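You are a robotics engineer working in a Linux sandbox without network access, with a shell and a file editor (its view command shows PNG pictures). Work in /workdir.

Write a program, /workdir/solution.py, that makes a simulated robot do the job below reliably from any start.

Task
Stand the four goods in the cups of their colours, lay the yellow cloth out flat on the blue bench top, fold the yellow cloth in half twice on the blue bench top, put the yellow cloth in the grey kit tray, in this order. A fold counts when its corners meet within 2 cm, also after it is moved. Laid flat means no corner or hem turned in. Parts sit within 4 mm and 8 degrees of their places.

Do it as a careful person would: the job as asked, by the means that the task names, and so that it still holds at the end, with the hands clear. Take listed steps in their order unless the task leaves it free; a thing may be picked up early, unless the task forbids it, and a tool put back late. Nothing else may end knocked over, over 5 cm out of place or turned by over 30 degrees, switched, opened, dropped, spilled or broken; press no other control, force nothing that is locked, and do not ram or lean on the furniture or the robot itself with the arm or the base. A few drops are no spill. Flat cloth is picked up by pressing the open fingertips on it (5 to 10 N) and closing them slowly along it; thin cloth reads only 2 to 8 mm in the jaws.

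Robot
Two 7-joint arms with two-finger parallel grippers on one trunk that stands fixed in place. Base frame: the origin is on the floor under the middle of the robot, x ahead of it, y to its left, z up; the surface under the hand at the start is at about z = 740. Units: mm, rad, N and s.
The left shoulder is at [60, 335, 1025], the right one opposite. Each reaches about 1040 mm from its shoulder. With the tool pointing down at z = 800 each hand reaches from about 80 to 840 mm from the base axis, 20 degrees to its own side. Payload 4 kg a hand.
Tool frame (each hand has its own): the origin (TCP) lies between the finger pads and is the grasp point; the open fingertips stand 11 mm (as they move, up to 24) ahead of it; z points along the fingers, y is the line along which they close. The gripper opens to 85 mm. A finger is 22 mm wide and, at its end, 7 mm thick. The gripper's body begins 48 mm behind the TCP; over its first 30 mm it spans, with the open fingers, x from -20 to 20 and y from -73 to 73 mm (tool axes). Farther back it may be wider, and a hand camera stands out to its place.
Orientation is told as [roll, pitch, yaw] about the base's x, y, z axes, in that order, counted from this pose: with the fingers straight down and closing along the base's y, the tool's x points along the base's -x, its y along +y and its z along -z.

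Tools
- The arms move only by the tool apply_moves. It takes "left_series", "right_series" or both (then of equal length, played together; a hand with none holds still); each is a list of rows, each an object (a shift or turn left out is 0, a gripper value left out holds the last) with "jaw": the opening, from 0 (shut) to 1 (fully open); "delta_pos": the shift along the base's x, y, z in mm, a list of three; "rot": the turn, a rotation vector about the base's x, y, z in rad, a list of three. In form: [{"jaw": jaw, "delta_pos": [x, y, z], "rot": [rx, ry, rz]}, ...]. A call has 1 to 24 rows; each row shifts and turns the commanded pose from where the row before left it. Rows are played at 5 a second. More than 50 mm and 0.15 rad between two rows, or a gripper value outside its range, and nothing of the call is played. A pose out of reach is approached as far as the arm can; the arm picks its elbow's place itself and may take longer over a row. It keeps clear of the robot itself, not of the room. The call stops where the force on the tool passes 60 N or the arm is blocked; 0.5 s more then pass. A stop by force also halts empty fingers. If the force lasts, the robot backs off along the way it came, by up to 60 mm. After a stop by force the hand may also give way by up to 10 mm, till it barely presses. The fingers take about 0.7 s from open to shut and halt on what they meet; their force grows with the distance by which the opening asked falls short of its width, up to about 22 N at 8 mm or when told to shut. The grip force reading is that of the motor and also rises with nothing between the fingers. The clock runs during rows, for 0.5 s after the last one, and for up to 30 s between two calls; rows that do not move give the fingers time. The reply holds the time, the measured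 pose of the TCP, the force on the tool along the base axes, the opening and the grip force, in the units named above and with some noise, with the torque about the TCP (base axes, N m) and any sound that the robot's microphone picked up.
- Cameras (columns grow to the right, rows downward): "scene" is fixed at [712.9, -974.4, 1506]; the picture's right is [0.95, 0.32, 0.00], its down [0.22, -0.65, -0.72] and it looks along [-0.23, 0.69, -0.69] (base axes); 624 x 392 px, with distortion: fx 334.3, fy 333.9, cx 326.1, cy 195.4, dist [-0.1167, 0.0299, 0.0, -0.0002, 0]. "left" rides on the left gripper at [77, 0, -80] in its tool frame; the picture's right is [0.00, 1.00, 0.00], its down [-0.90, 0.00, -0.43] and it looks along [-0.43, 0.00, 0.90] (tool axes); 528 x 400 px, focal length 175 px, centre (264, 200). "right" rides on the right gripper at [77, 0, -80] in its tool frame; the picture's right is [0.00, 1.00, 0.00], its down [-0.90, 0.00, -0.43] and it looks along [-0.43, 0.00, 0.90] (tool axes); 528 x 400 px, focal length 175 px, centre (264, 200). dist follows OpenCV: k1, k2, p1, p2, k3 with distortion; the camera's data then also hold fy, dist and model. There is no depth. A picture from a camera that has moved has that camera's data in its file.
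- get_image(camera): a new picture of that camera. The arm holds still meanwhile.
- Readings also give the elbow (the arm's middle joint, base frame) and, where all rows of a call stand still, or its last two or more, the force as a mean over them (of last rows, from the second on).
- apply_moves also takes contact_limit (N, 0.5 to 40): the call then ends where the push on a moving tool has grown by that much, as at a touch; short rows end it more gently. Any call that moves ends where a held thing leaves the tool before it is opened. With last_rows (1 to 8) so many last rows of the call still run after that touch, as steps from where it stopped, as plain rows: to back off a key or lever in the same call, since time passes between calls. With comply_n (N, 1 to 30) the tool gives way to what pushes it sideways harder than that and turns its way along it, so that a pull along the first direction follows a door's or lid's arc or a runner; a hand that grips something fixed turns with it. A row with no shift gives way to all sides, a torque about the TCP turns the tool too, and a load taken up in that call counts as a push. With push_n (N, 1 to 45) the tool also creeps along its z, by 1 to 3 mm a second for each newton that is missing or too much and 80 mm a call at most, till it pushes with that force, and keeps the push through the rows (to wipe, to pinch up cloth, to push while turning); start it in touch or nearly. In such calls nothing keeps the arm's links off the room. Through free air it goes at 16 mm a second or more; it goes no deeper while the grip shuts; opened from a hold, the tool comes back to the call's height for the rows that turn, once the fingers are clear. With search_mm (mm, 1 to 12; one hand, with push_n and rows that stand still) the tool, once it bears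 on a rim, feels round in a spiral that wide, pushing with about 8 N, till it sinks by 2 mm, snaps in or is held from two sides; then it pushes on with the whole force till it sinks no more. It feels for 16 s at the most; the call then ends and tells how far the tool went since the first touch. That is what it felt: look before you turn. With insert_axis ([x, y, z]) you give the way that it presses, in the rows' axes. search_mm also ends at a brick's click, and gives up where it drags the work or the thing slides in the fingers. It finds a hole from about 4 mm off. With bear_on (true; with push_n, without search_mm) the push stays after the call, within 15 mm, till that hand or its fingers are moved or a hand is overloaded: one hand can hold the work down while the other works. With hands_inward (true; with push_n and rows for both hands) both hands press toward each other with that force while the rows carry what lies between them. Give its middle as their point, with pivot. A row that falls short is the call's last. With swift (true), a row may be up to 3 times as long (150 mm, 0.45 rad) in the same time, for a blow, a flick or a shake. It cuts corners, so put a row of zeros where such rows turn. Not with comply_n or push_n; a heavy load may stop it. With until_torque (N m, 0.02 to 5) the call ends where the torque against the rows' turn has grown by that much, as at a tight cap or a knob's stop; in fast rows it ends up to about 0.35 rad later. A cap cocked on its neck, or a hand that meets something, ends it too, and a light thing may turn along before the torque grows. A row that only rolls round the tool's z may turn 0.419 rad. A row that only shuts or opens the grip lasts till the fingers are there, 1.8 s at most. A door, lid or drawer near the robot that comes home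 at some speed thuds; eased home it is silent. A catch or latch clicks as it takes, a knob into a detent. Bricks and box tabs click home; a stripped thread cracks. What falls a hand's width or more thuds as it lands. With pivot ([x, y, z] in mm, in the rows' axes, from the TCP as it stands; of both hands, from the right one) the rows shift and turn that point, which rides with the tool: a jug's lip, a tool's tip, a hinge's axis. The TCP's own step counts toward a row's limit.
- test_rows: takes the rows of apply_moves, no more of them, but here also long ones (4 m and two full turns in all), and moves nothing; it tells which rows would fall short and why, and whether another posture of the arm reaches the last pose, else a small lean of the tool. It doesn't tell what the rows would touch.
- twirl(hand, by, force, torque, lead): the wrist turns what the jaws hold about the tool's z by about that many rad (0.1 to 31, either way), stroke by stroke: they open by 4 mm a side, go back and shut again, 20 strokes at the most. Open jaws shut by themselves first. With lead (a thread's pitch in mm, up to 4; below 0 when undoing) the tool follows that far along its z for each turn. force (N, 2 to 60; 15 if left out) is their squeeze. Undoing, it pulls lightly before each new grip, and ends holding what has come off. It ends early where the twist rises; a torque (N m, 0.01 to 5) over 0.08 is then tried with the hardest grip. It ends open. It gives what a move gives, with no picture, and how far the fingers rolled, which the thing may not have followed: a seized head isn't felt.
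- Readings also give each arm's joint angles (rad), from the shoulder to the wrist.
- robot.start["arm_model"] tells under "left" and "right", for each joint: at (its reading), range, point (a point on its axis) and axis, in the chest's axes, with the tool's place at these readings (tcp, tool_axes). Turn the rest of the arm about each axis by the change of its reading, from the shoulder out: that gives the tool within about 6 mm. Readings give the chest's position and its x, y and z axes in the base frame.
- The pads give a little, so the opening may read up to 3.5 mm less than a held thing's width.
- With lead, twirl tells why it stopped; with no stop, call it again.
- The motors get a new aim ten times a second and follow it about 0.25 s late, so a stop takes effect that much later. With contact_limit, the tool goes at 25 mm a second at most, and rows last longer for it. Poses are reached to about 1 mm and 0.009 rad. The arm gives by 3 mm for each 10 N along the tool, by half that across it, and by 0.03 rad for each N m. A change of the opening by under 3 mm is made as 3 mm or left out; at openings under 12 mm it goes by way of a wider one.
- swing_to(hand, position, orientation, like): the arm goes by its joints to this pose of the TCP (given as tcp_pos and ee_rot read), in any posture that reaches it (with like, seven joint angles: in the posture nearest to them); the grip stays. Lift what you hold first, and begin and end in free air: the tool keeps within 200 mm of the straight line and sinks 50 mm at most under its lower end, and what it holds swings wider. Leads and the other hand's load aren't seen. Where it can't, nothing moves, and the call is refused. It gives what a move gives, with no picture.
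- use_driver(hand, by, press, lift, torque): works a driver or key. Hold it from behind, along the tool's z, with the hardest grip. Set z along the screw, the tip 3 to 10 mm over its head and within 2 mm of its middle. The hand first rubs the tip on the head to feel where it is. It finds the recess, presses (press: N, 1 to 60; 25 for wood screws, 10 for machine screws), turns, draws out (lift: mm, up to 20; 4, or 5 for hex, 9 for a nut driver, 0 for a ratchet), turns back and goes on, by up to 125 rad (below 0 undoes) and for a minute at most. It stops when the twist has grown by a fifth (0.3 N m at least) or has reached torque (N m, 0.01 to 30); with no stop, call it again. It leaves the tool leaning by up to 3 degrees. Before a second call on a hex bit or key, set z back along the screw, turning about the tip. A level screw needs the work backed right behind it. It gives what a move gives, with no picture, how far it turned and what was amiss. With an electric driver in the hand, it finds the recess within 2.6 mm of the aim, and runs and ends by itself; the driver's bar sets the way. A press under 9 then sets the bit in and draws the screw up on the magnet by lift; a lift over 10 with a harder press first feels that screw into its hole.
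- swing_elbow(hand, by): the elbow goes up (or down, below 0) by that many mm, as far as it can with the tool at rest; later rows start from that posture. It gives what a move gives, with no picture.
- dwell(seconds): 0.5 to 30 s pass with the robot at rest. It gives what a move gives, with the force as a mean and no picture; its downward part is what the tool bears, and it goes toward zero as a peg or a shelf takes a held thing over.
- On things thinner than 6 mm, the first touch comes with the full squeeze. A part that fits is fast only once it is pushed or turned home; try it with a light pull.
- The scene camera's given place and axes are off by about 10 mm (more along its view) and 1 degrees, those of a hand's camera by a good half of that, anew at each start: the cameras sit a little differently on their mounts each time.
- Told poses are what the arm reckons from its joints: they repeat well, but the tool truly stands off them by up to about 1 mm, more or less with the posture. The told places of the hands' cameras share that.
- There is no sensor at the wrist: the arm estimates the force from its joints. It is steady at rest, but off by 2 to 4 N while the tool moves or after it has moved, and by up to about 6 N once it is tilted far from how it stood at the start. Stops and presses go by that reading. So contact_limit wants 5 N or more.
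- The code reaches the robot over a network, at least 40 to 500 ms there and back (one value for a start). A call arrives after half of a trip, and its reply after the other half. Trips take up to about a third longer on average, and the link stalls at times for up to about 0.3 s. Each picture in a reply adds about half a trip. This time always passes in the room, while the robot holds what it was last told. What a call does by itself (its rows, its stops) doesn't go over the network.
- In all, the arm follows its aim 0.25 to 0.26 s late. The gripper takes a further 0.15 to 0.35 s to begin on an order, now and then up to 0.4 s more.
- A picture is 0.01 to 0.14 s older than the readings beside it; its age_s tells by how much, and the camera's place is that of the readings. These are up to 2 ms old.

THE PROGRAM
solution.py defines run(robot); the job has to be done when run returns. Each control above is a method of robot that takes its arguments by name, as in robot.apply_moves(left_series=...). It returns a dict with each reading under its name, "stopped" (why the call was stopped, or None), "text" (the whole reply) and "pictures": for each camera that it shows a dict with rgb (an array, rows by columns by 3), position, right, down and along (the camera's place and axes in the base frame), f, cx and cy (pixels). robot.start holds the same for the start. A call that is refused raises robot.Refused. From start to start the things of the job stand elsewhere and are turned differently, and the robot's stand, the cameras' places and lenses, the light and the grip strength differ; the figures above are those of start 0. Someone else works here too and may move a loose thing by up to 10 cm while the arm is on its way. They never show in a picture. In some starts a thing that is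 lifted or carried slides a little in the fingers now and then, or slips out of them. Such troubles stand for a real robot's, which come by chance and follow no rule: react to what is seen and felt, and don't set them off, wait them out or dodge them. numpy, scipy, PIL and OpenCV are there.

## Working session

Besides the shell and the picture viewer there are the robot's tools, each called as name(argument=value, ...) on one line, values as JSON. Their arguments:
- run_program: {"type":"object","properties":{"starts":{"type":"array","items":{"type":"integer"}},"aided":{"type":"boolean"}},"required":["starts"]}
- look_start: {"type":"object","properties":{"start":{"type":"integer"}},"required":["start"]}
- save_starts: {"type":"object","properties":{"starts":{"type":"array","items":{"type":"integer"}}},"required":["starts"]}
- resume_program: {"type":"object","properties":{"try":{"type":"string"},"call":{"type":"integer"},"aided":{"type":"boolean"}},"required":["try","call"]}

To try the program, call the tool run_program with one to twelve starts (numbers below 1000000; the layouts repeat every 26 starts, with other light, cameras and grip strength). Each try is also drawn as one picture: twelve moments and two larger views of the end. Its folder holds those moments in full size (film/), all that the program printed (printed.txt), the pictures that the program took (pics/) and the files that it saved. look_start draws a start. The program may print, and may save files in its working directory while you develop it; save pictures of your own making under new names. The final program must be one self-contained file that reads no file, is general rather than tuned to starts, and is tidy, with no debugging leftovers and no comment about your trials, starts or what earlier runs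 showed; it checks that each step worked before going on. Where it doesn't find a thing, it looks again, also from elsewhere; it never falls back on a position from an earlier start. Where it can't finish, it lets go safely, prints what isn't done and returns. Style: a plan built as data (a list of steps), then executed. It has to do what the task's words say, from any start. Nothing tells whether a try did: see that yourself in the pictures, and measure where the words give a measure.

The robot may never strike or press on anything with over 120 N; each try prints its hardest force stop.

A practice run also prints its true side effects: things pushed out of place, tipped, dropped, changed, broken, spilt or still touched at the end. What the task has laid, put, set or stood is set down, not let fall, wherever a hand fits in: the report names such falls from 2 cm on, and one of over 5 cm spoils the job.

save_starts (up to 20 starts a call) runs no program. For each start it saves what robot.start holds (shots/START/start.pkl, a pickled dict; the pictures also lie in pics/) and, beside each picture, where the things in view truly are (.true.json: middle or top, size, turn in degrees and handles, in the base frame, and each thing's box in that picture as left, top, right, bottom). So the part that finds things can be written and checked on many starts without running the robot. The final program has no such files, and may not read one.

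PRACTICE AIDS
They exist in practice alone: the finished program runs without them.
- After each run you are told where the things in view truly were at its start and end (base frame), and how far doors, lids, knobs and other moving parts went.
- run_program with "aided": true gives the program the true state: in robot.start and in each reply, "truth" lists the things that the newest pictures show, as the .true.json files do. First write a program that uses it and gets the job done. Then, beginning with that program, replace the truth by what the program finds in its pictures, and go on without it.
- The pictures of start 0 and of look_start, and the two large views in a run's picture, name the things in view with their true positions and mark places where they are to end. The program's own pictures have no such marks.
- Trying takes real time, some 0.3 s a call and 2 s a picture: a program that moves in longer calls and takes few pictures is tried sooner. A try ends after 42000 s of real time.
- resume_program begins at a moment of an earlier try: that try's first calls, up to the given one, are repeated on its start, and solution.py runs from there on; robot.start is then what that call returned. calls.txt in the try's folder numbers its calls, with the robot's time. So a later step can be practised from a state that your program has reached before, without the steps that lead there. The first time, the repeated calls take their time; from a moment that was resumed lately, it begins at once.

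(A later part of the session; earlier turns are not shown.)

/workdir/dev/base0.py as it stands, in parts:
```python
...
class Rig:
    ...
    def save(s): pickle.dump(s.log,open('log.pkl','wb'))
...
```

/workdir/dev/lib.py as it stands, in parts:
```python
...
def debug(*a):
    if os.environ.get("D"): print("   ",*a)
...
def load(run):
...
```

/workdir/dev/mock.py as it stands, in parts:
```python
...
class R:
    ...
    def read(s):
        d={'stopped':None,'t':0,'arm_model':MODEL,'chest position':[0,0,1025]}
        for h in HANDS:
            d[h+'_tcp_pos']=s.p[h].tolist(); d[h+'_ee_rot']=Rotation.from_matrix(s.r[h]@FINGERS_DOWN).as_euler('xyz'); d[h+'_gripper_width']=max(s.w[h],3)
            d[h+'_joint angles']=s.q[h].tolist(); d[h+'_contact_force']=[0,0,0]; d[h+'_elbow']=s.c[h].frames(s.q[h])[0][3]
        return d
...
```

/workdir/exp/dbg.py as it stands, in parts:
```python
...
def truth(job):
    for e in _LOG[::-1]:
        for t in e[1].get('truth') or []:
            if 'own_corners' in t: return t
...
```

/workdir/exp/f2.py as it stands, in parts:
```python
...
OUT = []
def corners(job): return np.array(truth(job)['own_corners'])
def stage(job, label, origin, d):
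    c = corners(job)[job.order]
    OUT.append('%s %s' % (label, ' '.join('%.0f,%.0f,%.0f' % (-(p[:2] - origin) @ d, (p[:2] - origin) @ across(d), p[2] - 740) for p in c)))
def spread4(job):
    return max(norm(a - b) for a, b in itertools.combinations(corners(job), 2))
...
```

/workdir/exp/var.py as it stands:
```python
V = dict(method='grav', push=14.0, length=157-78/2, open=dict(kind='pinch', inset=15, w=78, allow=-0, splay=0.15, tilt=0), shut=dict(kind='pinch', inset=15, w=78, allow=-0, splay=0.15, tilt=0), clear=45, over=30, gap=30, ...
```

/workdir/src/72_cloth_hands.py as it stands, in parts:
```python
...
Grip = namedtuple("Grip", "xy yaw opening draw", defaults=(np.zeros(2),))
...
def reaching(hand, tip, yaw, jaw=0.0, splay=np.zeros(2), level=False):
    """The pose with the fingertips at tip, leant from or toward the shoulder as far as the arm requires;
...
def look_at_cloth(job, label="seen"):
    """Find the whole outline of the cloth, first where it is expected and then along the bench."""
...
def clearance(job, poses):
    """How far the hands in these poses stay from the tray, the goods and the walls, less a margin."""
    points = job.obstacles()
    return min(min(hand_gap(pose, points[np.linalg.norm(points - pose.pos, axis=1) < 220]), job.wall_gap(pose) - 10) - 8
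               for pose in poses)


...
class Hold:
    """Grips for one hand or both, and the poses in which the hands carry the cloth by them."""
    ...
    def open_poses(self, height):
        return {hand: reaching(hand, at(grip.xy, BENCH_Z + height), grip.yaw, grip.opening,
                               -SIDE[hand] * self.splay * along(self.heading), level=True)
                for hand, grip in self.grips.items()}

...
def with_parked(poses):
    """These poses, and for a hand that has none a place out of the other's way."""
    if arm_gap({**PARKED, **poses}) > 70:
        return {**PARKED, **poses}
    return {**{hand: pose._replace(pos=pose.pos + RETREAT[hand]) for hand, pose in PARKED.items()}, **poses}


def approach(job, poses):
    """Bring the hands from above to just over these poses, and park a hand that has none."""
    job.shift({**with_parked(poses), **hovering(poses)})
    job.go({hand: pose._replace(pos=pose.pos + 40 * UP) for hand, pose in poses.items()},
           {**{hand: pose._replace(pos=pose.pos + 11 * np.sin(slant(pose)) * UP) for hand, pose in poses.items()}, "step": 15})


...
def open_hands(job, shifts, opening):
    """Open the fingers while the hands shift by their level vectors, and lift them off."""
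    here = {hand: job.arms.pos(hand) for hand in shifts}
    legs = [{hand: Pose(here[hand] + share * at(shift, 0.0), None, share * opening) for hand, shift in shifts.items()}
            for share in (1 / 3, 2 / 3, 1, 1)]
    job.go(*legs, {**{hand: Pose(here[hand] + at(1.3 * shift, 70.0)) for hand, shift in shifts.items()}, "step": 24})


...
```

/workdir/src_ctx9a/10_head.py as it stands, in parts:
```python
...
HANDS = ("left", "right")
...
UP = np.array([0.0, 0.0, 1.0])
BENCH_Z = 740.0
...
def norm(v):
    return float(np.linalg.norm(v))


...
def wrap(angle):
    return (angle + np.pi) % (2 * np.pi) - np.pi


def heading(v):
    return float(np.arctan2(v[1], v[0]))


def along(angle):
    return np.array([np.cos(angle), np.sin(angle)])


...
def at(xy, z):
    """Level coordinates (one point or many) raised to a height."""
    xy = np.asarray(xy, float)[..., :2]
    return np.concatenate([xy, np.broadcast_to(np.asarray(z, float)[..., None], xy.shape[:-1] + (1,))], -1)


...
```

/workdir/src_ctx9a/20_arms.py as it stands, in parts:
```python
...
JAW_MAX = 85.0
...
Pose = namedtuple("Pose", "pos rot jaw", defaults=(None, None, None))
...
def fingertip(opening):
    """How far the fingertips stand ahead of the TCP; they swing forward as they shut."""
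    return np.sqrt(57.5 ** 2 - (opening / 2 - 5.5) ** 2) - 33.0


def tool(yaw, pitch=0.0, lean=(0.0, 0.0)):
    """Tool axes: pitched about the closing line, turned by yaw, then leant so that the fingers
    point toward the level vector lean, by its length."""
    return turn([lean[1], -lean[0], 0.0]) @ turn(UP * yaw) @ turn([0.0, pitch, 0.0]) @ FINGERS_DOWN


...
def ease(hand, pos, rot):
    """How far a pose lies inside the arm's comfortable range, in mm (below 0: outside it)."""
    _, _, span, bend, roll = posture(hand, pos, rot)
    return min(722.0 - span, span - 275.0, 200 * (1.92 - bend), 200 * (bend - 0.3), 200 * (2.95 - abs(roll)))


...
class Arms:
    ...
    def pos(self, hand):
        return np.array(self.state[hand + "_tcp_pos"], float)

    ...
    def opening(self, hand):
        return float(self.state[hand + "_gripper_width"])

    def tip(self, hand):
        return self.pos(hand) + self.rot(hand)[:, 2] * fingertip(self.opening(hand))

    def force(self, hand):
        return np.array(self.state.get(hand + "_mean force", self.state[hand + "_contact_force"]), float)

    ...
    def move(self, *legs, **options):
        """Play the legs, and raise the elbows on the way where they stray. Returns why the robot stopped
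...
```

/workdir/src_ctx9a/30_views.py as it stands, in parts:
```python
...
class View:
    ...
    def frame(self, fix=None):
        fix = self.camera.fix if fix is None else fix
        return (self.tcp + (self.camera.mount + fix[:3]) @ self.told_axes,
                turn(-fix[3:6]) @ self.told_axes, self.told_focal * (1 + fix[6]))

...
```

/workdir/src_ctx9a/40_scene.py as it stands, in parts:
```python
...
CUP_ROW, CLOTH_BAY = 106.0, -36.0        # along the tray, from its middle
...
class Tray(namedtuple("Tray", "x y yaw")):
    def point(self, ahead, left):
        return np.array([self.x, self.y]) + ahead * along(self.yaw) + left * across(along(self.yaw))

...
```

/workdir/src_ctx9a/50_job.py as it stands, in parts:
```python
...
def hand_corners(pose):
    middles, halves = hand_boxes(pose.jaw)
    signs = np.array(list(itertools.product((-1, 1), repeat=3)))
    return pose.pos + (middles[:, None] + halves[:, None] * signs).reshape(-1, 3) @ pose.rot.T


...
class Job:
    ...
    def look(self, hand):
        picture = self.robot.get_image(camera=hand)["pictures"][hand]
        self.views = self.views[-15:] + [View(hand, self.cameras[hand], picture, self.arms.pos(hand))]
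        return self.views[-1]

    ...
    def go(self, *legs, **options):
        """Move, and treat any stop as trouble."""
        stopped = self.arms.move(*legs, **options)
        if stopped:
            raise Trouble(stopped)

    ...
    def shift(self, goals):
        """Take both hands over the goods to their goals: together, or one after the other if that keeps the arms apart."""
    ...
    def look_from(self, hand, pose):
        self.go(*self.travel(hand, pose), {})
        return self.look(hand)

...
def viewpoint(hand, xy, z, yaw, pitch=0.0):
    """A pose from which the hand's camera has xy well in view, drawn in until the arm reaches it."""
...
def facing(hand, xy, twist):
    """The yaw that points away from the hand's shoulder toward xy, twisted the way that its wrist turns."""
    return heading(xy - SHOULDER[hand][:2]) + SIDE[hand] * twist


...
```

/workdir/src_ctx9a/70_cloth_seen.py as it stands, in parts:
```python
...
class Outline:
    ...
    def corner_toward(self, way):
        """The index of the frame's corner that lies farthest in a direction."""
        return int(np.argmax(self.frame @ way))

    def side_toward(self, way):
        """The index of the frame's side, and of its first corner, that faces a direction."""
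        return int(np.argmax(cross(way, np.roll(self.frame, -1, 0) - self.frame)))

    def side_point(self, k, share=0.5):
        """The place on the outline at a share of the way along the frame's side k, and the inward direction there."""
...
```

```bash
cd /workdir && cat exp/dbg.py exp/f2.py exp/v4.py exp/pic.py exp/r4.py dev/var.sh dev/vp.sh dev/res.sh dev/build.sh dev/hook.py
```

```text
# ======== dev helpers for the cloth stage
import os
_LIMIT = 900
VAR = dict(w1=38.0, w2=58.0, allow=6.0, push=20.0, stow=18.0)
def truth(job):
    for e in _LOG[::-1]:
        for t in e[1].get('truth') or []:
            if 'own_corners' in t: return t
def debug_tell(job, label, outline=None):
    t = truth(job)
    if not t: note(label, 'call', len(_LOG) - 1); return
    c = np.array(t['own_corners'])
    d = [norm(c[k] - c[(k + 1) % 4]) for k in range(4)] + [norm(c[0] - c[2]), norm(c[1] - c[3])]
    note(label, 'call', len(_LOG) - 1, c.astype(int).tolist(), np.round(d).astype(int).tolist(), 'open', t['lies_open'], 'top', t['top_z'])
def debug_look(job, hold, label):
    pass
def debug_corner(job, k, gap):
    note('corner', len(_LOG) - 1, k, gap)
def debug_hold(hold, lay, kind='fold'):
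    note('hold', len(_LOG) - 1, {h: [*np.round(g.xy, 1).tolist(), round(float(g.yaw), 2), g.opening] for h, g in hold.grips.items()}, 'span', hold.span, 'lay', lay.end, lay.direction, lay.travel, kind, 'slack', hold.slack)
def debug_stroke(poses, push=0):
    note('stroke', [[(p.pos + p.rot[:, 2] * fingertip(0.0))[:2].round().astype(int).tolist() for p in path] for path in poses.values()], 'comfort', 0, [round(slant(p[0]), 2) for p in poses.values()])
def soft_goods(job):
    try: stand_goods(job)
    except Trouble as t: note('goods failed', t); free_carrier(job)
PLAN[1] = PLAN[1]._replace(action=soft_goods)
# fold 2 experiments from a once-folded cloth; V is set by exp/var.py
_EXTRA = dict(cloth_place=np.array([520.0, 40.0]), missed_folds=0, crease=None, load=None)
OUT = []
def corners(job): return np.array(truth(job)['own_corners'])
def stage(job, label, origin, d):
    c = corners(job)[job.order]
    OUT.append('%s %s' % (label, ' '.join('%.0f,%.0f,%.0f' % (-(p[:2] - origin) @ d, (p[:2] - origin) @ across(d), p[2] - 740) for p in c)))
def spread4(job):
    return max(norm(a - b) for a, b in itertools.combinations(corners(job), 2))
def prepare(job):
    look_at_cloth(job)
    o, c = job.cloth, corners(job)
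    job.ko = o.side_toward(c[:, :2].mean(0) - o.middle)
    job.order = np.lexsort([-c[:, 2], c[:, 0] > o.middle[0]])     # near outer, near inner, far outer, far inner
    return o
def grav(job):
    o = prepare(job); arms = job.arms
    spec = {}
    for k, g in ((job.ko, V['open']), ((job.ko + 2) % 4, V['shut'])):
        point, inward = o.side_point(k)
        hand = 'left' if inward[1] < 0 else 'right'
        far = across(inward) * np.sign(across(inward)[0])
        point = point + g.get('allow', 0) / 2 * far
        if g['kind'] == 'scoop':
            yaw = heading(far) + np.pi * g.get('flip', 1)
            grip = Grip(point + (g['bite'] - g['w'] / 2) * inward, yaw, g['w'], g['w'] / 2 * inward)
        else:
            grip = Grip(point + g['inset'] * inward, heading(inward), g['w'])
        spec[hand] = dict(g, grip=grip)
    hold = Hold({h: spec[h]['grip'] for h in HANDS})
    lay = Lay(np.array([506.0, -20.0]), np.array([-1.0, 0.0]), np.pi / 2, V.get('travel', 250))
    def poses(middle, height, angle, tilt=0.0, wider=0.0, rise=1.0, level=False):
        return {h: reaching(h, at(middle + SIDE[h] * (hold.span + wider) / 2 * along(angle), BENCH_Z + height + rise * g.get('rise', 0)), g['grip'].yaw + angle - hold.heading, 0.0,
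                            -SIDE[h] * g['splay'] * along(angle) - tilt * g.get('tilt', 0) * lay.direction, True) for h, g in spec.items()}
    opened = {h: reaching(h, at(g['grip'].xy, BENCH_Z + 5), g['grip'].yaw, g['w'], -SIDE[h] * g['splay'] * along(hold.heading), True) for h, g in spec.items()}
    debug('gap', arm_gap(opened), arm_gap(poses(hold.middle, 5, hold.heading)), [ease(h, p.pos, p.rot) for h, p in opened.items()])
    d0 = -far; stage(job, 'flat', hold.middle, d0)
    approach(job, opened)
    push = V.get('push', 7.0)
    if V.get('prepress', 1): job.go({**{h: Pose() for h in HANDS}, 'rows': 2}, push_n=push)
    gap = V.get('gap', 0.0)
    rows = int(np.ceil((max(g['w'] for g in spec.values()) - gap) / V.get('rate', 13)))
    shares = np.r_[np.linspace(0, 1, rows + 1)[V.get('prepress', 1):], 1, 1]
    if arms.move(*({h: Pose(arms.pos(h) + s * at(g['grip'].draw, 0.0), None, gap + (1 - s) * (g['w'] - gap)) for h, g in spec.items()} for s in shares), push_n=push) and not gap:
        arms.move({**{h: Pose(jaw=0.0) for h in HANDS}, 'rows': 4}, push_n=push)
    if gap:
        stage(job, 'arch %s %s' % ([arms.opening(h) for h in HANDS], [round(arms.tip(h)[2]) for h in HANDS]), hold.middle, d0); job.look('right')
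        job.go({h: Pose(arms.pos(h) + V['up'] * UP) for h in HANDS}, {})
        stage(job, 'up %s %s' % ([arms.opening(h) for h in HANDS], [round(arms.tip(h)[2]) for h in HANDS]), hold.middle, d0); job.look('right')
        job.go(*({h: Pose(jaw=s * gap) for h in HANDS} for s in (0.66, 0.33, 0, 0)))
    stage(job, 'pinched %s' % [arms.opening(h) for h in HANDS], hold.middle, d0)
    job.look('right')
    length = V.get('length', 140); wider = V.get('wider', 0)
    start = lay.end - lay.travel * lay.direction
    legs = [{**poses(hold.middle, 50, hold.heading), 'step': 25}]
    for s in np.linspace(0, 1, 5)[1:]:
        legs.append({**poses(hold.middle + s ** 2 * (start - hold.middle), 50 + (length - 35 + V.get('clear', 0)) * min(1.5 * s, 1), hold.heading + s * (lay.heading - hold.heading), wider=s * wider), 'step': 40})
    job.go(*legs, {'rows': 4})
    stage(job, 'hung', start, lay.direction)
    job.look('right')
    if V.get('dwell'):
        arms.call('dwell', seconds=V['dwell']); stage(job, 'later', start, lay.direction)
    knee = 0.7 * length; back = min(1.15 * knee, 0.62 * lay.travel); last = V.get('last', 9.0)
    leg = lambda back, height, tilt, step=25, rise=1.0: {**poses(lay.end - back * lay.direction, height, lay.heading, tilt, wider, rise), 'step': step}
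    job.go(leg(lay.travel, length + V.get('over', 15), 0.0), {'rows': 2}); stage(job, 'low', start, lay.direction)
    for b, h in V.get('land', []):
        job.go(leg(lay.travel - b, length - h, 0.0, V.get('speed', 25))); stage(job, 'land', start + b * lay.direction, lay.direction)
    job.go(leg(back, knee, 0.3), leg((back + 25) / 2, knee / 2 + 14, 0.7), leg(25, last + 14, 1.0), leg(0, last, 1.0, 15, V.get('endrise', 0)))
    stage(job, 'laid %s' % [arms.opening(h) for h in HANDS], lay.end, lay.direction)
    job.look('right')
    open_hands(job, {h: (SIDE[h] * 18 * along(lay.heading) if g['kind'] == 'scoop' else 28 * lay.direction) for h, g in spec.items()}, V.get('release', 40.0))
    job.go({h: Pose(arms.pos(h) + at(SIDE[h] * 50 * along(lay.heading), 50.0)) for h in HANDS})
    finish(job, lay.end - 55 * lay.direction, lay.end, lay.direction)
def finish(job, place, origin, d):
    job.cloth_place = place
    job.shift({'left': overhead(place, 260), 'right': PARKED['right']}); job.look('left')
    stage(job, 'free', origin, d); OUT.append('ERR %.0f' % spread4(job))
def experiment(job):
    try: globals()[V['method']](job)
    finally:
        for line in OUT: note('res', line)
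PLAN[:] = [Step('experiment', experiment, free_hands, 0, 1)]
# endless: fold variants, pictures at the pinch
_hang = hang_and_lay
def hang_and_lay(job, hold, lay, length, last_height):
    if last_height == 9.0:
        for hand in HANDS: job.look(hand)
    _hang(job, hold, lay, length, last_height)
_count = [0]
def pick(job):
    n = int(abs(job.robot.start['left_tcp_pos'][0]) * 10) + _count[0]; _count[0] += 1
    VAR.update([dict(w2=85.0, allow=9.8), dict(w2=68.0, allow=9.8)][n % 2], w1=38.0); note('var', dict(VAR))
def again(job): raise Trouble('again')
PLAN[2:] = [Step('pick', pick, free_hands, 0, 9)] + PLAN[2:6] + [Step('again', again, lambda job: None, 5, 99)]
# extra pictures for developing the fold checks
_hang = hang_and_lay
def hang_and_lay(job, hold, lay, length, last_height):
    if last_height == 9.0:
        for hand in HANDS: job.look(hand)
        note('pic pinch', len(_LOG) - 1)
    _hang(job, hold, lay, length, last_height)
def side_look(job, xy, yaw, pitch, distance, hand):
    rot = tool(yaw, pitch)
    axis = rot @ np.array([-0.43, 0, 0.9])
    pose = Pose(at(xy, BENCH_Z) - distance * axis - rot @ np.array([77.0, 0, -80]), rot, JAW_MAX)
    low = hand_corners(pose)[:, 2].min()
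    pose = pose._replace(pos=pose.pos + UP * max(0, BENCH_Z + 32 - low))
    if ease(hand, pose.pos, pose.rot) > 0 and clearance(job, [pose]) > 0:
        job.shift({**with_parked({hand: pose}), hand: pose._replace(pos=pose.pos + 110 * UP)}); job.go({hand: pose}, {}); job.look(hand)
        note('pic side', len(_LOG) - 1)
        return True
_fold = fold
def fold(job, lift, push, length, width):
    try: _fold(job, lift, push, length, width)
    finally:
        if job.cloth.spread < 0.6 and not holding(job):
            c = np.array(truth(job)['own_corners'])[:, :2]
            spots = [c.mean(0)] if length < 200 else [c[np.argmax(c[:, 0])], c[np.argmin(c[:, 0])]]
            for xy in spots:
                job.shift(with_parked({'left': overhead(np.minimum(xy, [job.bench.far - 100, 999]), 190)})); job.look('left'); note('pic top', len(_LOG) - 1)
            if length < 200:
                out = heading(spots[0] - job.cloth.middle)
                for yaw in (out, ):
                    any(side_look(job, spots[0], yaw + d + np.pi, -0.25, 170, h) for d in (0, 0.5, -0.5) for h in HANDS)
_EXTRA = dict(cloth_place=np.array([520.0, 40.0]), missed_folds=0, crease=None, load=None)
def first_tip(job):
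    look_at_cloth(job); lift = next_lift(job, [], 0, None); debug_hold(lift.hold, lift.lay, lift.kind)
    if pinch(job, lift.hold): hang_and_lay(job, lift.hold, lift.lay, lift.length, 12.0)
    free_hands(job); look_at_cloth(job)
PLAN[:] = [Step('look', look_at_cloth, free_hands, 0, 1)] + [s._replace(tries=1) for s in PLAN[4:6]] + [Step('tip', first_tip, free_hands, 0, 1)]
#!/bin/bash
# usage: var.sh "python dict" [extra files] : build an experiment
cd /workdir; echo "V = $1; note_v = V" > exp/var.py; shift; dev/build.sh exp/dbg.py exp/state.py exp/var.py exp/f2.py "$@"
#!/bin/bash
# usage: vp.sh push w allow tilt "more" : symmetric along-edge pinch variant
cd /workdir; dev/var.sh "dict(method='grav', push=$1, length=157-$2/2, open=dict(kind='pinch', inset=15, w=$2, allow=-$3, splay=0.15, tilt=$4), shut=dict(kind='pinch', inset=15, w=$2, allow=-$3, splay=0.15, tilt=$4), $5)"
#!/bin/bash
# usage: res.sh [N] : results of the last N experiment runs, and their pictures
cd /workdir; for d in $(ls -d runs/[0-9]*_start* | sort | tail -${1:-1}); do echo "== $(basename $d)"; grep -h "## res\|Could not\|Traceback\|Error\| gap " $d/dbg.txt | cut -c1-170 | sed 's/## res //'; done
#!/bin/bash
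# usage: build.sh [extra files inserted before the hook]
cd /workdir; (for f in src/*.py "$@" dev/hook.py; do cat $f; echo; echo; done) > solution.py; python3 -m py_compile solution.py
# ======== dev only
import pickle as _pk, time as _tm, traceback as _tb
np.set_printoptions(precision=2, suppress=True, linewidth=220)
_f = open('dbg.txt', 'w'); _LOG = []
def _fmt(x):
    if isinstance(x, (float, np.floating)): return '%.2f' % x
    if isinstance(x, (Tray, Bench)): return str(np.array(x))
    return str(x)
def debug(*a): print('   ', *map(_fmt, a), file=_f, flush=True)
def note(*a): print('##', *map(_fmt, a), file=_f, flush=True)
class _Rec:
    def __init__(s, r): s._r = r; s.start = r.start; s.Refused = r.Refused; _LOG.append(('start', r.start, {}))
    def __getattr__(s, n):
        def f(**k):
            t = _tm.time(); r = getattr(s._r, n)(**k); _LOG.append((n, r, k))
            o = {a: b for a, b in k.items() if 'series' not in a}
            if 'left_tcp_pos' in r:
                hs = [h for h in HANDS if h + '_series' in k or k.get('hand') == h]
                print(len(_LOG) - 1, 't%.1f' % r['t'], n if n != 'apply_moves' else 'mv%d' % len(k[hs[0] + '_series']), o or '',
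                      *['%s%s w%.1f F%s e%d' % (h[0], np.round(r[h + '_tcp_pos']).astype(int).tolist(), r[h + '_gripper_width'], np.round(r[h + '_contact_force']).astype(int).tolist(), r[h + '_elbow'][1]) for h in hs],
                      r['stopped'] or '', *[f'{a}: {b}' for a, b in r.items() if 'reach' in a or 'sound' in a or 'heard' in a], file=_f, flush=True)
            else: print(len(_LOG) - 1, n, o, file=_f, flush=True)
            if r.get('t', 0) > globals().get('_LIMIT', 1e9): raise RuntimeError('dev time limit')
            return r
        return f
_run = run
_JOBS = []; _init0 = Job.__init__
def _init1(self, robot): _JOBS.append(self); _init0(self, robot)
Job.__init__ = _init1
def run(robot):
    t = _tm.time()
    try: _run(_Rec(robot))
    except Exception: print(_tb.format_exc(), file=_f, flush=True); print('CRASH')
    finally:
        print('wall %.0f cpu %.0f' % (_tm.time() - t, _tm.process_time()), file=_f, flush=True)
        _pk.dump(_LOG, open('log.pkl', 'wb'))
        j = _JOBS[0]
        _pk.dump(dict(cams={h: vars(c) for h, c in j.cameras.items()}, bench=tuple(j.bench), tray=tuple(j.tray)), open('job.pkl', 'wb'))
```

```bash
cd /workdir && dev/res.sh 8 | grep -v " gap "; cat dev/pics.py | head -30
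```

```text
== 030_start72
flat -155,73,8 -158,71,1 159,81,4 156,77,1
pinched [4.4, 4.4] -123,78,9 -127,76,1 135,78,4 133,74,1
hung -26,64,13 -17,60,1 14,65,1 -11,68,1
laid [4.0, 4.0] 116,80,3 129,72,2 135,82,6 133,78,2
free 107,84,3 120,76,2 122,89,7 122,85,3
ERR 16
== 031_start72
flat -155,73,8 -157,71,1 159,81,4 156,76,1
pinched [4.4, 2.9] -133,77,9 -136,77,1 146,80,5 147,75,1
hung -44,69,11 -37,65,1 21,74,1 -32,62,1
laid [3.2, 2.3] 129,80,4 143,73,1 148,82,7 149,72,1
free 122,79,4 136,72,1 139,83,7 142,71,1
ERR 22
== 032_start72
flat -155,73,8 -158,71,1 159,81,4 156,77,1
pinched [4.0, 4.4] -125,74,9 -127,73,1 134,80,4 134,76,1
hung -38,67,16 -25,60,6 5,70,2 -4,65,4
laid [3.6, 4.4] 115,80,2 129,71,1 135,82,4 133,78,1
free 107,81,3 121,72,2 126,85,5 124,80,2
ERR 20
== 033_start72
flat -159,73,8 -161,71,1 155,81,4 152,76,1
pinched [8.8, 3.6] -130,78,9 -134,76,1 135,84,5 135,79,1
hung -49,68,11 -46,71,1 -16,80,1 -29,74,1
laid [5.6, 3.6] 123,72,2 138,68,1 133,84,8 138,73,3
free 119,65,3 133,61,1 129,74,9 134,66,3
ERR 16
== 034_start72
## Could not put the cloth in the tray: the folds have shifted.
== 035_start72
8 25.00 3 pressed [396. -90. 741.] free [396. -88. 748.] [393. -88. 741.]
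8 25.00 24 pressed [396. -90. 741.] free [396. -88. 748.] [394. -88. 741.]
20 25.00 3 pressed [396. -90. 744.] free [396. -89. 748.] [394. -88. 741.]
45 4.00 3 pressed [ 362. -123.  750.] free [ 363. -123.  748.] [ 359. -122.  741.]
== 036_start72
flat -155,73,8 -157,71,1 159,81,4 156,76,1
pinched [4.0, 3.6] -123,78,9 -127,76,1 133,80,4 133,77,1
hung -21,77,66 -10,59,41 22,81,55 2,68,45
low -14,77,36 0,60,12 24,85,26 13,68,16
land -13,75,14 12,61,3 18,84,7 16,67,1
land -12,73,1 38,60,1 46,84,2 48,65,1
laid [3.6, 3.6] 111,83,4 141,58,1 133,83,5 144,65,2
free 107,78,4 137,50,1 124,80,3 139,56,2
ERR 41
== 037_start72
flat -155,73,8 -157,71,1 159,81,4 156,76,1
arch [29.2, 31.2] [743, 744] -130,74,9 -132,73,1 137,81,4 136,76,1
up [28.3, 30.0] [743, 744] -130,74,9 -132,73,1 136,80,4 134,76,1
pinched [8.5, 7.2] -116,77,9 -118,76,1 122,83,4 120,79,1
hung -32,63,67 -18,62,58 -4,79,63 -8,76,58
later -31,63,67 -17,63,58 -3,80,63 -7,76,58
low -16,68,31 -3,65,22 7,82,27 4,77,22
laid [3.6, 7.2] 110,63,1 116,59,2 126,85,2 125,78,1
free 105,61,1 111,57,2 116,94,1 118,79,1
ERR 37
# usage: pics.py cols scale RUN... : all pictures of these runs (first one skipped)
import sys; sys.path.insert(0,'/workdir/dev'); from lib import *
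ims=[]
for run in sys.argv[3:]:
    L=pickle.load(open(f'/workdir/runs/{run}/log.pkl','rb'))
    P=[(i,h,p) for i,e in enumerate(L[1:],1) for h,p in e[1].get('pictures',{}).items()]
    for i,h,p in P[1:]:
        im=np.ascontiguousarray(np.asarray(p['rgb'])[:,:,::-1]).astype('uint8'); cv2.putText(im,f'{run[:3]} #{i} {h}',(4,14),0,0.5,(255,255,255),1); ims.append(im)
tile(ims,int(sys.argv[1]),sc=float(sys.argv[2]))
```

```bash
cd /workdir && grep -v "^##" runs/030_start72/dbg.txt | cut -c1-190 | head -24
```

```text
1 t346.6 mv3  l[485, 40, 1079] w85.2 F[0, -1, 0] e220 r[460, -449, 950] w85.2 F[-2, -2, 1] e-356 
2 get_image {'camera': 'left'}
    gap 33.07 34.50 [102.95192140758931, 35.98628538503481]
3 t351.1 mv16  l[492, 128, 908] w58.4 F[1, -1, 0] e219 r[540, -58, 909] w58.4 F[0, 0, 0] e-164 
4 t353.0 mv6  l[492, 98, 766] w58.4 F[-1, 0, 0] e177 r[539, -29, 766] w58.4 F[0, 1, 1] e-124 
5 t354.9 mv2 {'push_n': 22.0} l[493, 96, 763] w52.0 F[-2, 0, 18] e176 r[541, -28, 762] w60.1 F[-3, -2, 14] e-123 
6 t364.0 mv7 {'push_n': 22.0} l[493, 93, 767] w4.4 F[-3, 0, 22] e176 r[543, -24, 768] w4.4 F[-3, -1, 22] e-126 
7 get_image {'camera': 'left'}
8 get_image {'camera': 'right'}
9 t367.0 mv8  l[615, 77, 890] w4.0 F[0, -6, 0] e186 r[629, -56, 886] w4.0 F[-2, 4, 0] e-157 
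10 t368.3 swing_elbow {'hand': 'right', 'by': 200.0} r[629, -56, 886] w4.0 F[-1, 4, 0] e-169  right hand out of reach, approached as far as the arm can: row 1
11 t370.8 mv9  l[753, 57, 893] w4.0 F[0, -7, 1] e288 r[751, -93, 890] w4.0 F[0, 7, 0] e-285 
12 get_image {'camera': 'left'}
13 get_image {'camera': 'right'}
14 t375.0 mv14  l[507, 49, 774] w4.0 F[0, -9, 1] e162 r[508, -90, 776] w4.0 F[1, 7, 3] e-171 
15 get_image {'camera': 'left'}
16 get_image {'camera': 'right'}
17 t377.8 mv7  l[471, 55, 842] w39.6 F[0, 0, 1] e177 r[471, -96, 843] w40.4 F[0, -1, 0] e-186 
18 t379.1 mv2  l[471, 105, 892] w39.6 F[-1, -1, 0] e214 r[471, -146, 893] w40.4 F[0, -1, 1] e-222 
19 t383.3 mv17  l[511, -21, 920] w85.2 F[0, -1, 0] e167 r[460, -449, 950] w85.2 F[1, 0, 1] e-369 
20 get_image {'camera': 'left'}
wall 175 cpu 1
```

```bash
cd /workdir && python3 - <<'E'
s=open('exp/f2.py').read()
s=s.replace("""    stage(job, 'pinched %s' % [arms.opening(h) for h in HANDS], hold.middle, d0)
    job.look('right')
""","""    tips = [arms.tip(h)[:2] for h in HANDS]; hold.middle = np.mean(tips, 0); OUT.append('span %.1f -> %.1f' % (hold.span, norm(tips[0] - tips[1]))); hold.span = norm(tips[0] - tips[1])
    stage(job, 'pinched %s' % [arms.opening(h) for h in HANDS], hold.middle, d0)
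    job.look('right')
""")
s=s.replace("stage(job, 'hung', start","stage(job, 'hung F%.1f' % ((arms.force('right') - arms.force('left'))[1] / 2), start")
open('exp/f2.py','w').write(s)
E
dev/vp.sh 20 52 0 0.8 "wider=-3, last=13, clear=20, release=24"
```

```text
(no output)
```

resume_program(try="027_start72", call=159, aided=true)

```text
start 72: the program ran to its end; ended at 395 s after 23 calls; force stops 0; side effects: none; picture: runs/038_start72/film.png
truly, at the start (base frame, mm): teal spray bottle middle [552.0, -98.0, 794.0], turned 58.0 degrees; orange keyboard brush middle [649.0, -198.0, 779.0], turned 40.0 degrees; red air blower middle [716.0, -110.0, 796.0], turned -22.0 degrees; purple swab tube middle [446.0, -132.0, 786.0], turned 47.0 degrees; yellow cloth middle [496.0, 139.0, 764.0], its own corners [[451.0, 137.0, 741.0], [500.0, 55.0, 741.0], [439.0, 90.0, 762.0], [564.0, 252.0, 742.0]], 21% lying open; blue bench top top [605.0, -55.0, 740.0], turned -90.0 degrees; grey kit tray top [479.0, -345.0, 744.0], turned -90.0 degrees; grey kit tray middle [515.0, -345.0, 755.0], turned -90.0 degrees
truly, at the end (base frame, mm): teal spray bottle middle [622.0, -265.0, 798.0], turned 38.0 degrees; orange keyboard brush middle [622.0, -317.0, 783.0], turned 28.0 degrees; red air blower middle [622.0, -370.0, 800.0], turned 117.0 degrees; purple swab tube middle [622.0, -426.0, 790.0], turned 10.0 degrees; yellow cloth middle [556.0, -22.0, 746.0], its own corners [[631.0, -91.0, 745.0], [631.0, -94.0, 747.0], [630.0, -104.0, 751.0], [618.0, -97.0, 747.0]], 26% lying open; blue bench top top [605.0, -55.0, 740.0], turned -90.0 degrees; grey kit tray top [479.0, -345.0, 744.0], turned -90.0 degrees; grey kit tray middle [515.0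, -345.0, 755.0], turned -90.0 degrees; red scrap tray middle [585.0, -820.0, 754.0], turned -90.0 degrees
```

```bash
cd /workdir && dev/res.sh 1; grep -v "^##" runs/038_start72/dbg.txt | cut -c1-170 | grep -v get_image | head -24; python3 dev/pics.py 3 0.8 038_start72
```

```text
== 038_start72
    gap 33.39 34.44 [103.20761713961124, 36.60418881690497]
flat -155,73,8 -157,71,1 159,81,4 156,76,1
span 129.3 -> 120.7
pinched [4.0, 7.5] -130,74,9 -133,72,1 135,76,4 134,73,1
hung F1.4 -28,71,31 -16,65,19 14,72,21 7,61,18
low -22,72,23 -11,68,12 19,74,14 12,64,12
laid [3.6, 5.2] 120,77,7 134,71,6 132,83,11 134,74,8
free 112,77,7 125,71,5 124,84,11 125,74,7
ERR 14
1 t346.6 mv3  l[485, 40, 1080] w85.2 F[0, 0, 0] e220 r[460, -449, 950] w85.2 F[-2, -2, 1] e-356 
    gap 33.39 34.44 [103.20761713961124, 36.60418881690497]
3 t350.9 mv16  l[492, 128, 910] w52.4 F[1, -2, 0] e220 r[540, -58, 910] w52.4 F[-1, 0, 0] e-164 
4 t352.9 mv6  l[492, 98, 768] w52.4 F[0, 0, 1] e178 r[539, -29, 767] w52.4 F[0, 0, 1] e-126 
5 t355.6 mv2 {'push_n': 20} l[494, 96, 763] w52.4 F[1, 1, 13] e175 r[542, -26, 764] w52.0 F[2, 1, 12] e-123 
6 t364.6 mv6 {'push_n': 20} l[494, 94, 766] w4.0 F[-4, -1, 20] e173 r[540, -26, 768] w7.5 F[-5, -2, 20] e-122 
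8 t367.0 mv7  l[591, 80, 900] w3.6 F[0, -1, 0] e190 r[610, -49, 897] w5.2 F[-1, 0, 1] e-153 
9 t368.4 swing_elbow {'hand': 'right', 'by': 200.0} r[610, -49, 897] w5.2 F[-1, 1, 1] e-178  right hand out of reach, approached as far as the arm can: row 1
10 t371.2 mv10  l[754, 57, 913] w3.6 F[1, -1, 0] e295 r[754, -95, 912] w5.2 F[0, 2, 1] e-306 
12 t372.9 mv3  l[756, 54, 906] w3.6 F[0, 0, 0] e285 r[756, -93, 907] w5.2 F[-1, -1, 0] e-292 
13 t376.4 mv10  l[560, 48, 820] w3.6 F[1, 1, 1] e317 r[558, -87, 818] w4.8 F[0, 0, 2] e-353 
14 t378.4 swing_elbow {'hand': 'left', 'by': 200.0} l[559, 48, 819] w3.6 F[0, -1, 2] e271  left hand out of reach, approached as far as the arm can: row 1
15 t381.2 swing_elbow {'hand': 'right', 'by': 200.0} r[558, -88, 818] w4.8 F[0, -1, 2] e-274  right hand out of reach, approached as far as the arm can: row 1
16 t383.0 mv5  l[489, 42, 770] w3.6 F[1, -1, 2] e67 r[488, -82, 769] w5.2 F[2, 0, 3] e-70 
18 t385.8 mv7  l[453, 42, 840] w24.1 F[0, 0, 2] e119 r[452, -82, 839] w24.4 F[1, 1, 3] e-111 
19 t387.1 mv2  l[452, 92, 889] w24.1 F[2, 0, 0] e187 r[452, -132, 889] w24.4 F[0, 0, 0] e-200 
20 t391.1 mv14  l[500, 1, 918] w85.2 F[-1, -1, 1] e67 r[459, -391, 942] w85.2 F[0, 2, -1] e-368 
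21 t393.2 swing_elbow {'hand': 'left', 'by': 200.0} l[500, 0, 918] w85.2 F[0, -1, 0] e144  left hand out of reach, approached as far as the arm can: row 1
22 t394.7 mv4  l[511, -20, 920] w85.2 F[-2, -2, 0] e136 r[459, -451, 949] w85.2 F[0, 0, 0] e-397 
wall 232 cpu 1
```

View /workdir/view/a.png

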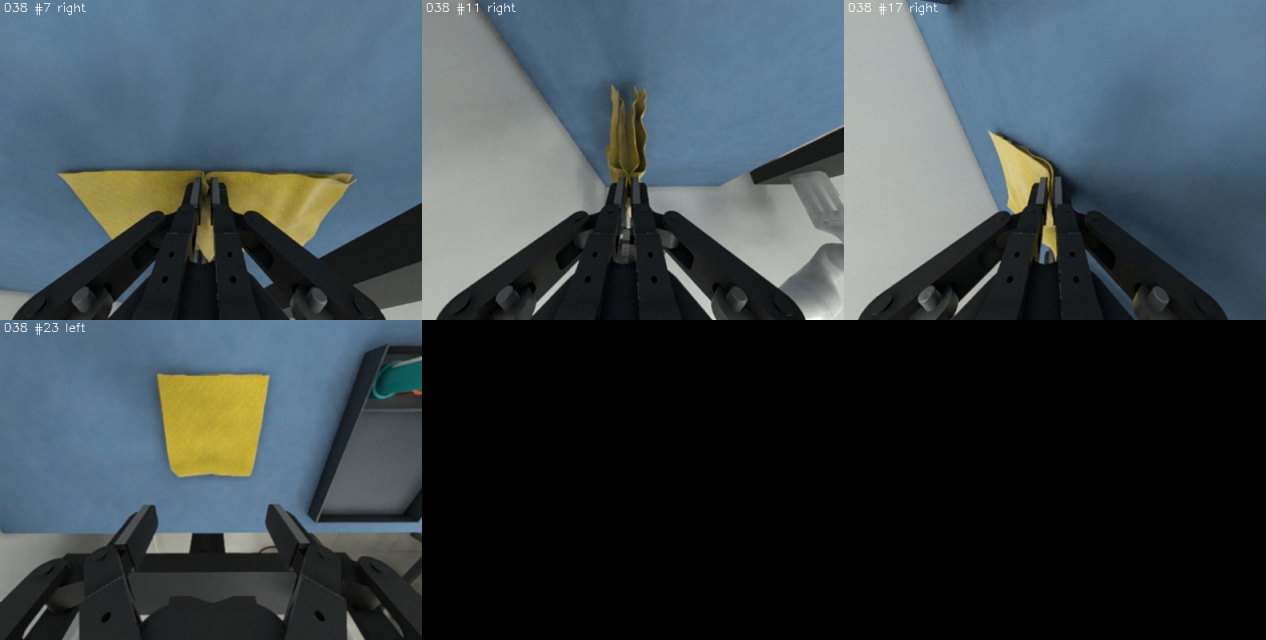

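```bash
cd /workdir && python3 - <<'E'
import pickle
for r in ['030','031','032','033','036','037','038']:
    L=pickle.load(open(f'runs/{r}_start72/log.pkl','rb'))
    t=[t for e in L for t in e[1].get('truth') or [] if 'own_corners' in t][-1]
    print(r,{k:v for k,v in t.items() if k not in('own_corners','box','name','boxes')})
E
tail -2 runs/038_start72/calls.txt | cut -c1-200; cat dev/mkstate.py; grep -n "CARRIER =\|CLOTH_BAY\|TRAY_HALF =\|TRAY_FLOOR_Z =\|TRAY_RIM_Z" src/*.py | head; ls runs/038_start72 runs/038_start72/film
```

```text
030 {'centre': [551.0, -28.0, 745.0], 'corners': [[628.0, -109.0, 747.0], [632.0, 48.0, 758.0], [479.0, 50.0, 741.0], [473.0, -104.0, 759.0]], 'top_z': 761.0, 'lies_open': 0.26}
031 {'centre': [566.0, -23.0, 745.0], 'corners': [[645.0, -103.0, 747.0], [645.0, 53.0, 752.0], [489.0, 56.0, 756.0], [487.0, -101.0, 756.0]], 'top_z': 764.0, 'lies_open': 0.28}
032 {'centre': [551.0, -26.0, 745.0], 'corners': [[632.0, -105.0, 745.0], [629.0, 53.0, 757.0], [481.0, 46.0, 757.0], [476.0, -103.0, 757.0]], 'top_z': 768.0, 'lies_open': 0.26}
033 {'centre': [558.0, -15.0, 746.0], 'corners': [[635.0, -94.0, 749.0], [633.0, 63.0, 761.0], [496.0, 63.0, 765.0], [483.0, -86.0, 759.0]], 'top_z': 766.0, 'lies_open': 0.26}
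036 {'centre': [554.0, -17.0, 746.0], 'corners': [[630.0, -100.0, 743.0], [628.0, 62.0, 757.0], [478.0, 50.0, 748.0], [474.0, -97.0, 754.0]], 'top_z': 767.0, 'lies_open': 0.26}
037 {'centre': [543.0, -22.0, 746.0], 'corners': [[622.0, -114.0, 741.0], [627.0, 45.0, 744.0], [468.0, 52.0, 766.0], [472.0, -99.0, 741.0]], 'top_z': 767.0, 'lies_open': 0.28}
038 {'centre': [556.0, -22.0, 746.0], 'corners': [[630.0, -104.0, 751.0], [627.0, 61.0, 741.0], [476.0, 42.0, 759.0], [472.0, -94.0, 746.0]], 'top_z': 764.0, 'lies_open': 0.26}
181 394.7 s apply_moves
182 394.9 s get_image
# usage: mkstate.py RUN... -> exp/state.py (job state for resume_program; chosen by matching the wrist camera's lens)
import sys; sys.path.insert(0,'/workdir/dev'); from lib import *
S=[]
for run in sys.argv[1:]:
    L,cams,V,b,t=loadc(run)
    v=[v for v in V if v.hand=='right'][-1] if any(v.hand=='right' for v in V) else None
    tr=[thing(v.truth,'kit tray') for v in V if thing(v.truth,'kit tray')]
    if tr: t=Tray(tr[-1]['centre'][0],tr[-1]['centre'][1],np.radians(tr[-1]['yaw']+90))
    S.append(dict(run=run,cams={h:{k:np.asarray(x).tolist() for k,x in vars(c).items()} for h,c in cams.items()},bench=list(map(float,b)),tray=list(map(float,t))))
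open('/workdir/exp/state.py','w').write(f'_STATES = {S!r}\n'+'''
def _resume(self, robot):
    self.robot, self.arms, self.views = robot, Arms(robot), []
    if 'left_tcp_pos' not in robot.start: self.arms.call('dwell', seconds=0.5)
    def gap(s):
        return sum(norm(Camera(pics[h], self.arms.pos(h)).mount - s['cams'][h]['mount']) for h in pics)
    pics = {h: robot.get_image(camera=h)['pictures'][h] for h in HANDS} if len(_STATES) > 1 else {}
    s = min(_STATES, key=gap); note('state of', s['run'], [round(gap(s), 2) for s in _STATES])
    self.cameras = {}
    for h in HANDS:
        self.cameras[h] = Camera.__new__(Camera); vars(self.cameras[h]).update({k: np.array(x, np.float32 if k == 'gain' else float) for k, x in s['cams'][h].items()})
    self.bench, self.tray = Bench(*s['bench']), Tray(*s['tray'])
    self.goods, self.seated, self.lost, self.heap = {}, set(GOODS), set(), np.zeros((0, 3))
    set_tray(self, self.tray)
    for k, x in globals().get('_EXTRA', {}).items(): setattr(self, k, x)
Job.__init__ = _resume
''')
src/40_scene.py:3:TRAY_HALF = np.array([143.0, 108.0])     # along and across the tray
src/40_scene.py:4:TRAY_FLOOR_Z, TRAY_RIM_Z, CUP_RIM_Z = BENCH_Z + 4, BENCH_Z + 30, BENCH_Z + 24
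src/40_scene.py:5:CUP_ROW, CLOTH_BAY = 106.0, -36.0        # along the tray, from its middle
src/40_scene.py:112:    pixels = view.project(at(offsets + tray[:2], TRAY_RIM_Z - 4)).astype(np.float32)
src/50_job.py:123:        return np.concatenate([at(rim, TRAY_RIM_Z), at(np.concatenate(cups), CUP_RIM_Z)] + goods)
src/60_goods.py:3:CARRIER = "right"
src/76_fold.py:27:        return 0.4 * np.linalg.norm(ends - job.tray.point(CLOTH_BAY, 0) - [50, 320], axis=1)
src/76_fold.py:87:    start, bay = edge + 36 * inward, job.tray.point(CLOTH_BAY, 0)
runs/038_start72:
calls.txt
dbg.txt
film
film.png
job.pkl
log.pkl
pics
printed.txt
solution.py

runs/038_start72/film:
00_342s.png
01_342s.png
02_365s.png
03_365s.png
04_365s.png
05_365s.png
06_386s.png
07_386s.png
08_386s.png
09_386s.png
10_395s.png
11_395s.png
```

```bash
cd /workdir && python3 -c "
from PIL import Image
im=Image.open('runs/038_start72/film.png'); print(im.size)
w,h=im.size
im.crop((0,int(h*0.55),w,h)).save('view/a.png')"
```

```text
(1280, 1000)
```

View /workdir/view/a.png

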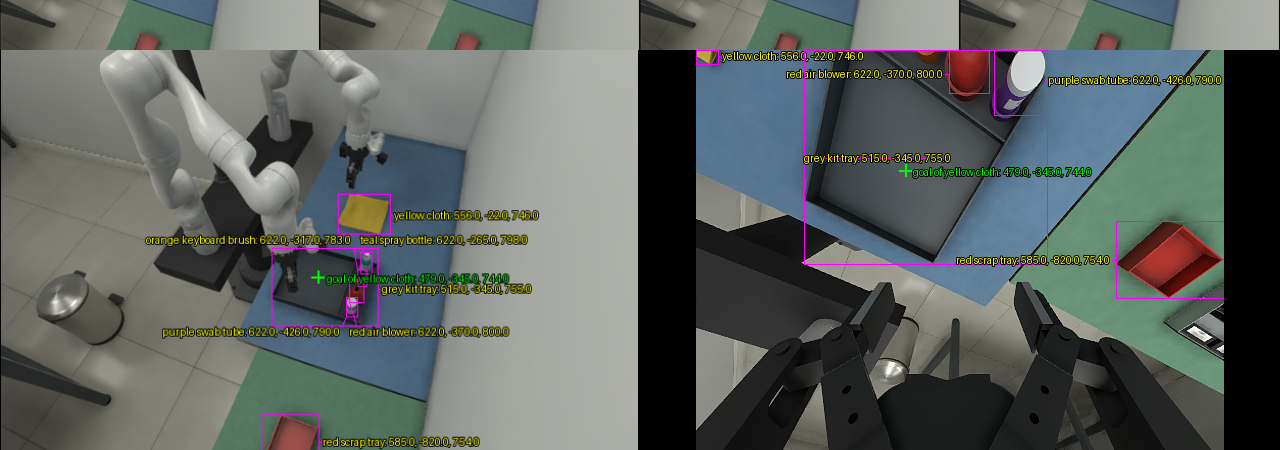

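```bash
cd /workdir && cat > exp/s1.py <<'E'
# stow experiments from a twice-folded cloth (crease toward -x)
def low_look(job, xy, yaw, hand, distance=115, pitch=-0.7):
    rot = tool(yaw, pitch)
    cam = at(xy - distance * along(yaw), BENCH_Z)
    pose = Pose(cam - rot @ np.array([77.0, 0, -80]), rot, JAW_MAX)
    pose = pose._replace(pos=pose.pos + UP * (BENCH_Z + 22 - hand_corners(pose)[:, 2].min()))
    debug('low look', hand, ease(hand, pose.pos, pose.rot), clearance(job, [pose]), (pose.pos + rot @ np.array([77.0, 0, -80]))[2] - 740, (pose.pos + rot[:, 2] * 11)[2] - 740)
    if ease(hand, pose.pos, pose.rot) > 0 and clearance(job, [pose]) > 0:
        job.shift({**with_parked({hand: pose}), hand: pose._replace(pos=pose.pos + 110 * UP)}); job.go({hand: pose}, {}); job.look(hand)
        return True
def tell(job, label):
    c = corners(job)[job.order]; m = c.mean(0)
    OUT.append('%s ERR %.0f  %s top %.0f' % (label, spread4(job), ' '.join('%.0f,%.0f,%.0f' % (*(p - m)[:2], p[2] - 740) for p in c), truth(job)['top_z'] - 740))
def stow1(job):
    arms = job.arms
    job.order = np.arange(4); job.cloth_place = np.array([556.0, -20.0]); job.crease = np.array([-1.0, 0.0])
    look_at_cloth(job); tell(job, 'start')
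    o = job.cloth
    if V.get('looks'):
        low_look(job, o.frame[o.corner_toward(np.array([-1.0, 1.0]))], -np.pi / 2, 'left')
        low_look(job, o.frame[o.corner_toward(np.array([1.0, -1.0]))], np.pi / 2 - 0.3, 'right')
    entry = along(job.tray.yaw - np.pi / 2); bay = job.tray.point(CLOTH_BAY, 0)
    k = o.side_toward(job.crease); edge, inward = o.side_point(k)
    angle = wrap(heading(entry) - heading(-inward))
    goal = bay - V.get('before', 250) * entry
    yaw = V.get('yaw', 1.0)
    first, last = (reaching('left', at(xy, BENCH_Z + 25), y, 70.0, level=True) for xy, y in ((o.middle, yaw), (goal, yaw + angle)))
    approach(job, {'left': first})
    job.go({'left': Pose(), 'rows': 3}, push_n=V.get('press', 5.0)); tell(job, 'pressed')
    job.go({'left': Pose(last.pos + arms.pos('left') - first.pos, last.rot), 'step': 15}, push_n=V.get('press', 5.0)); tell(job, 'turned')
    job.go({'left': Pose(arms.pos('left') + 60 * UP)})
    job.cloth_place, job.crease = goal, entry
    look_at_cloth(job); tell(job, 'lifted')
    if V.get('stop'): return
    stow2(job)
def stow2(job):
    arms = job.arms
    entry = along(job.tray.yaw - np.pi / 2); bay = job.tray.point(CLOTH_BAY, 0)
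    if job.cloth is None:
        job.order = np.arange(4); job.cloth_place = bay - 250 * entry; look_at_cloth(job); tell(job, 'start')
    o = job.cloth
    edge, inward = o.side_point(o.side_toward(entry))
    w, bite, push = V.get('w', 50.0), V.get('bite', 25.0), V.get('push', 7.0)
    yaw = heading(-inward) + np.pi / 2
    grip = Grip(edge + (bite - w / 2) * inward, yaw, w, w / 2 * inward)
    hold = Hold({'right': grip})
    opened = hold.open_poses(V.get('z0', 12)); spy = o.frame[o.corner_toward(-along(job.tray.yaw) + entry)]
    approach(job, opened)
    if push:
        job.go({'right': Pose(), 'rows': 2}, push_n=push)
        arms.move(*({'right': Pose(arms.pos('right') + s * at(grip.draw, 0.0), None, (1 - s) * w)} for s in (0.25, 0.5, 0.75, 1, 1, 1)), push_n=push)
    else:
        here = arms.pos('right')
        job.go(*({'right': Pose(here + s * at(grip.draw, 0.0) + UP * (fingertip((1 - s) * w) - fingertip(w)), None, (1 - s) * w)} for s in (0.25, 0.5, 0.75, 1, 1, 1)))
    tell(job, 'gripped %.1f z%.0f' % (arms.opening('right'), arms.tip('right')[2] - 740)); job.look('right')
    start = arms.tip('right')[:2]; yaw = heading(entry) + np.pi / 2
    high, tilt, end = V.get('high', 60), V.get('tilt', 0.7), V.get('end', 60)
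    def leg(xy, z, t, step=20): return {'right': reaching('right', at(xy, BENCH_Z + z), yaw, 0.0, -t * entry), 'step': step}
    job.go(leg(start + 15 * entry, 30, 0.2 * tilt), leg(bay - 135 * entry, high, V.get('mid', 0.6) * tilt)); tell(job, 'raised'); job.look('right')
    job.go(leg(bay - 60 * entry, high, tilt)); tell(job, 'over'); job.look('right')
    job.go(leg(bay + (end - 25) * entry, 28, tilt), leg(bay + end * entry, V.get('last', 18), tilt, 12)); tell(job, 'laid %.1f' % arms.opening('right')); job.look('right')
    open_hands(job, {'right': V.get('out', 20) * entry}, V.get('release', 24.0))
    job.look_from('right', viewpoint('right', bay, 900.0, facing('right', bay, 0.5))); tell(job, 'free')
E
dev/var.sh "dict(method='stow1', looks=1, stop=1)" exp/s1.py
```

```text
(no output)
```

resume_program(try="038_start72", call=181, aided=true)

```text
start 72: the program ran to its end; ended at 421 s after 13 calls; force stops 0; side effects: none; picture: runs/039_start72/film.png
truly, at the start (base frame, mm): teal spray bottle middle [552.0, -98.0, 794.0], turned 58.0 degrees; orange keyboard brush middle [649.0, -198.0, 779.0], turned 40.0 degrees; red air blower middle [716.0, -110.0, 796.0], turned -22.0 degrees; purple swab tube middle [446.0, -132.0, 786.0], turned 47.0 degrees; yellow cloth middle [496.0, 139.0, 764.0], its own corners [[451.0, 137.0, 741.0], [500.0, 55.0, 741.0], [439.0, 90.0, 762.0], [564.0, 252.0, 742.0]], 21% lying open; blue bench top top [605.0, -55.0, 740.0], turned -90.0 degrees; grey kit tray top [479.0, -345.0, 744.0], turned -90.0 degrees; grey kit tray middle [515.0, -345.0, 755.0], turned -90.0 degrees
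truly, at the end (base frame, mm): teal spray bottle middle [622.0, -265.0, 798.0], turned 38.0 degrees; orange keyboard brush middle [622.0, -317.0, 783.0], turned 28.0 degrees; red air blower middle [622.0, -370.0, 800.0], turned 117.0 degrees; purple swab tube middle [622.0, -426.0, 790.0], turned 10.0 degrees; yellow cloth middle [501.0, -30.0, 745.0], its own corners [[602.0, -56.0, 749.0], [602.0, -59.0, 751.0], [600.0, -71.0, 755.0], [591.0, -67.0, 749.0]], 27% lying open; blue bench top top [605.0, -55.0, 740.0], turned -90.0 degrees; grey kit tray top [479.0, -345.0, 744.0], turned -90.0 degrees; grey kit tray middle [515.0, -345.0, 755.0], turned -90.0 degrees; red scrap tray middle [585.0, -820.0, 754.0], turned -90.0 degrees
```

```bash
cd /workdir && dev/res.sh 1; grep "low look\|push_n\|wall" runs/039_start72/dbg.txt | cut -c1-170; python3 dev/pics.py 3 1.0 039_start72
```

```text
== 039_start72
start ERR 14  4,6,5 4,2,7 2,-8,11 -10,-0,7 top 24
pressed ERR 14  4,6,5 4,2,7 2,-8,11 -10,-0,7 top 24
turned ERR 16  4,8,10 4,4,12 0,-8,15 -8,-4,9 top 25
lifted ERR 16  3,7,9 3,4,11 1,-8,15 -8,-4,9 top 25
    low look left 83.47 91.00 55.74 35.74
    low look right 81.02 -25.90 55.74 35.74
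9 t413.7 mv3 {'push_n': 5.0} l[553, -21, 776] w69.9 F[0, 1, 0] e155 
10 t416.7 mv11 {'push_n': 5.0} l[480, -95, 759] w70.9 F[1, -2, 5] e57 
wall 33 cpu 1
```

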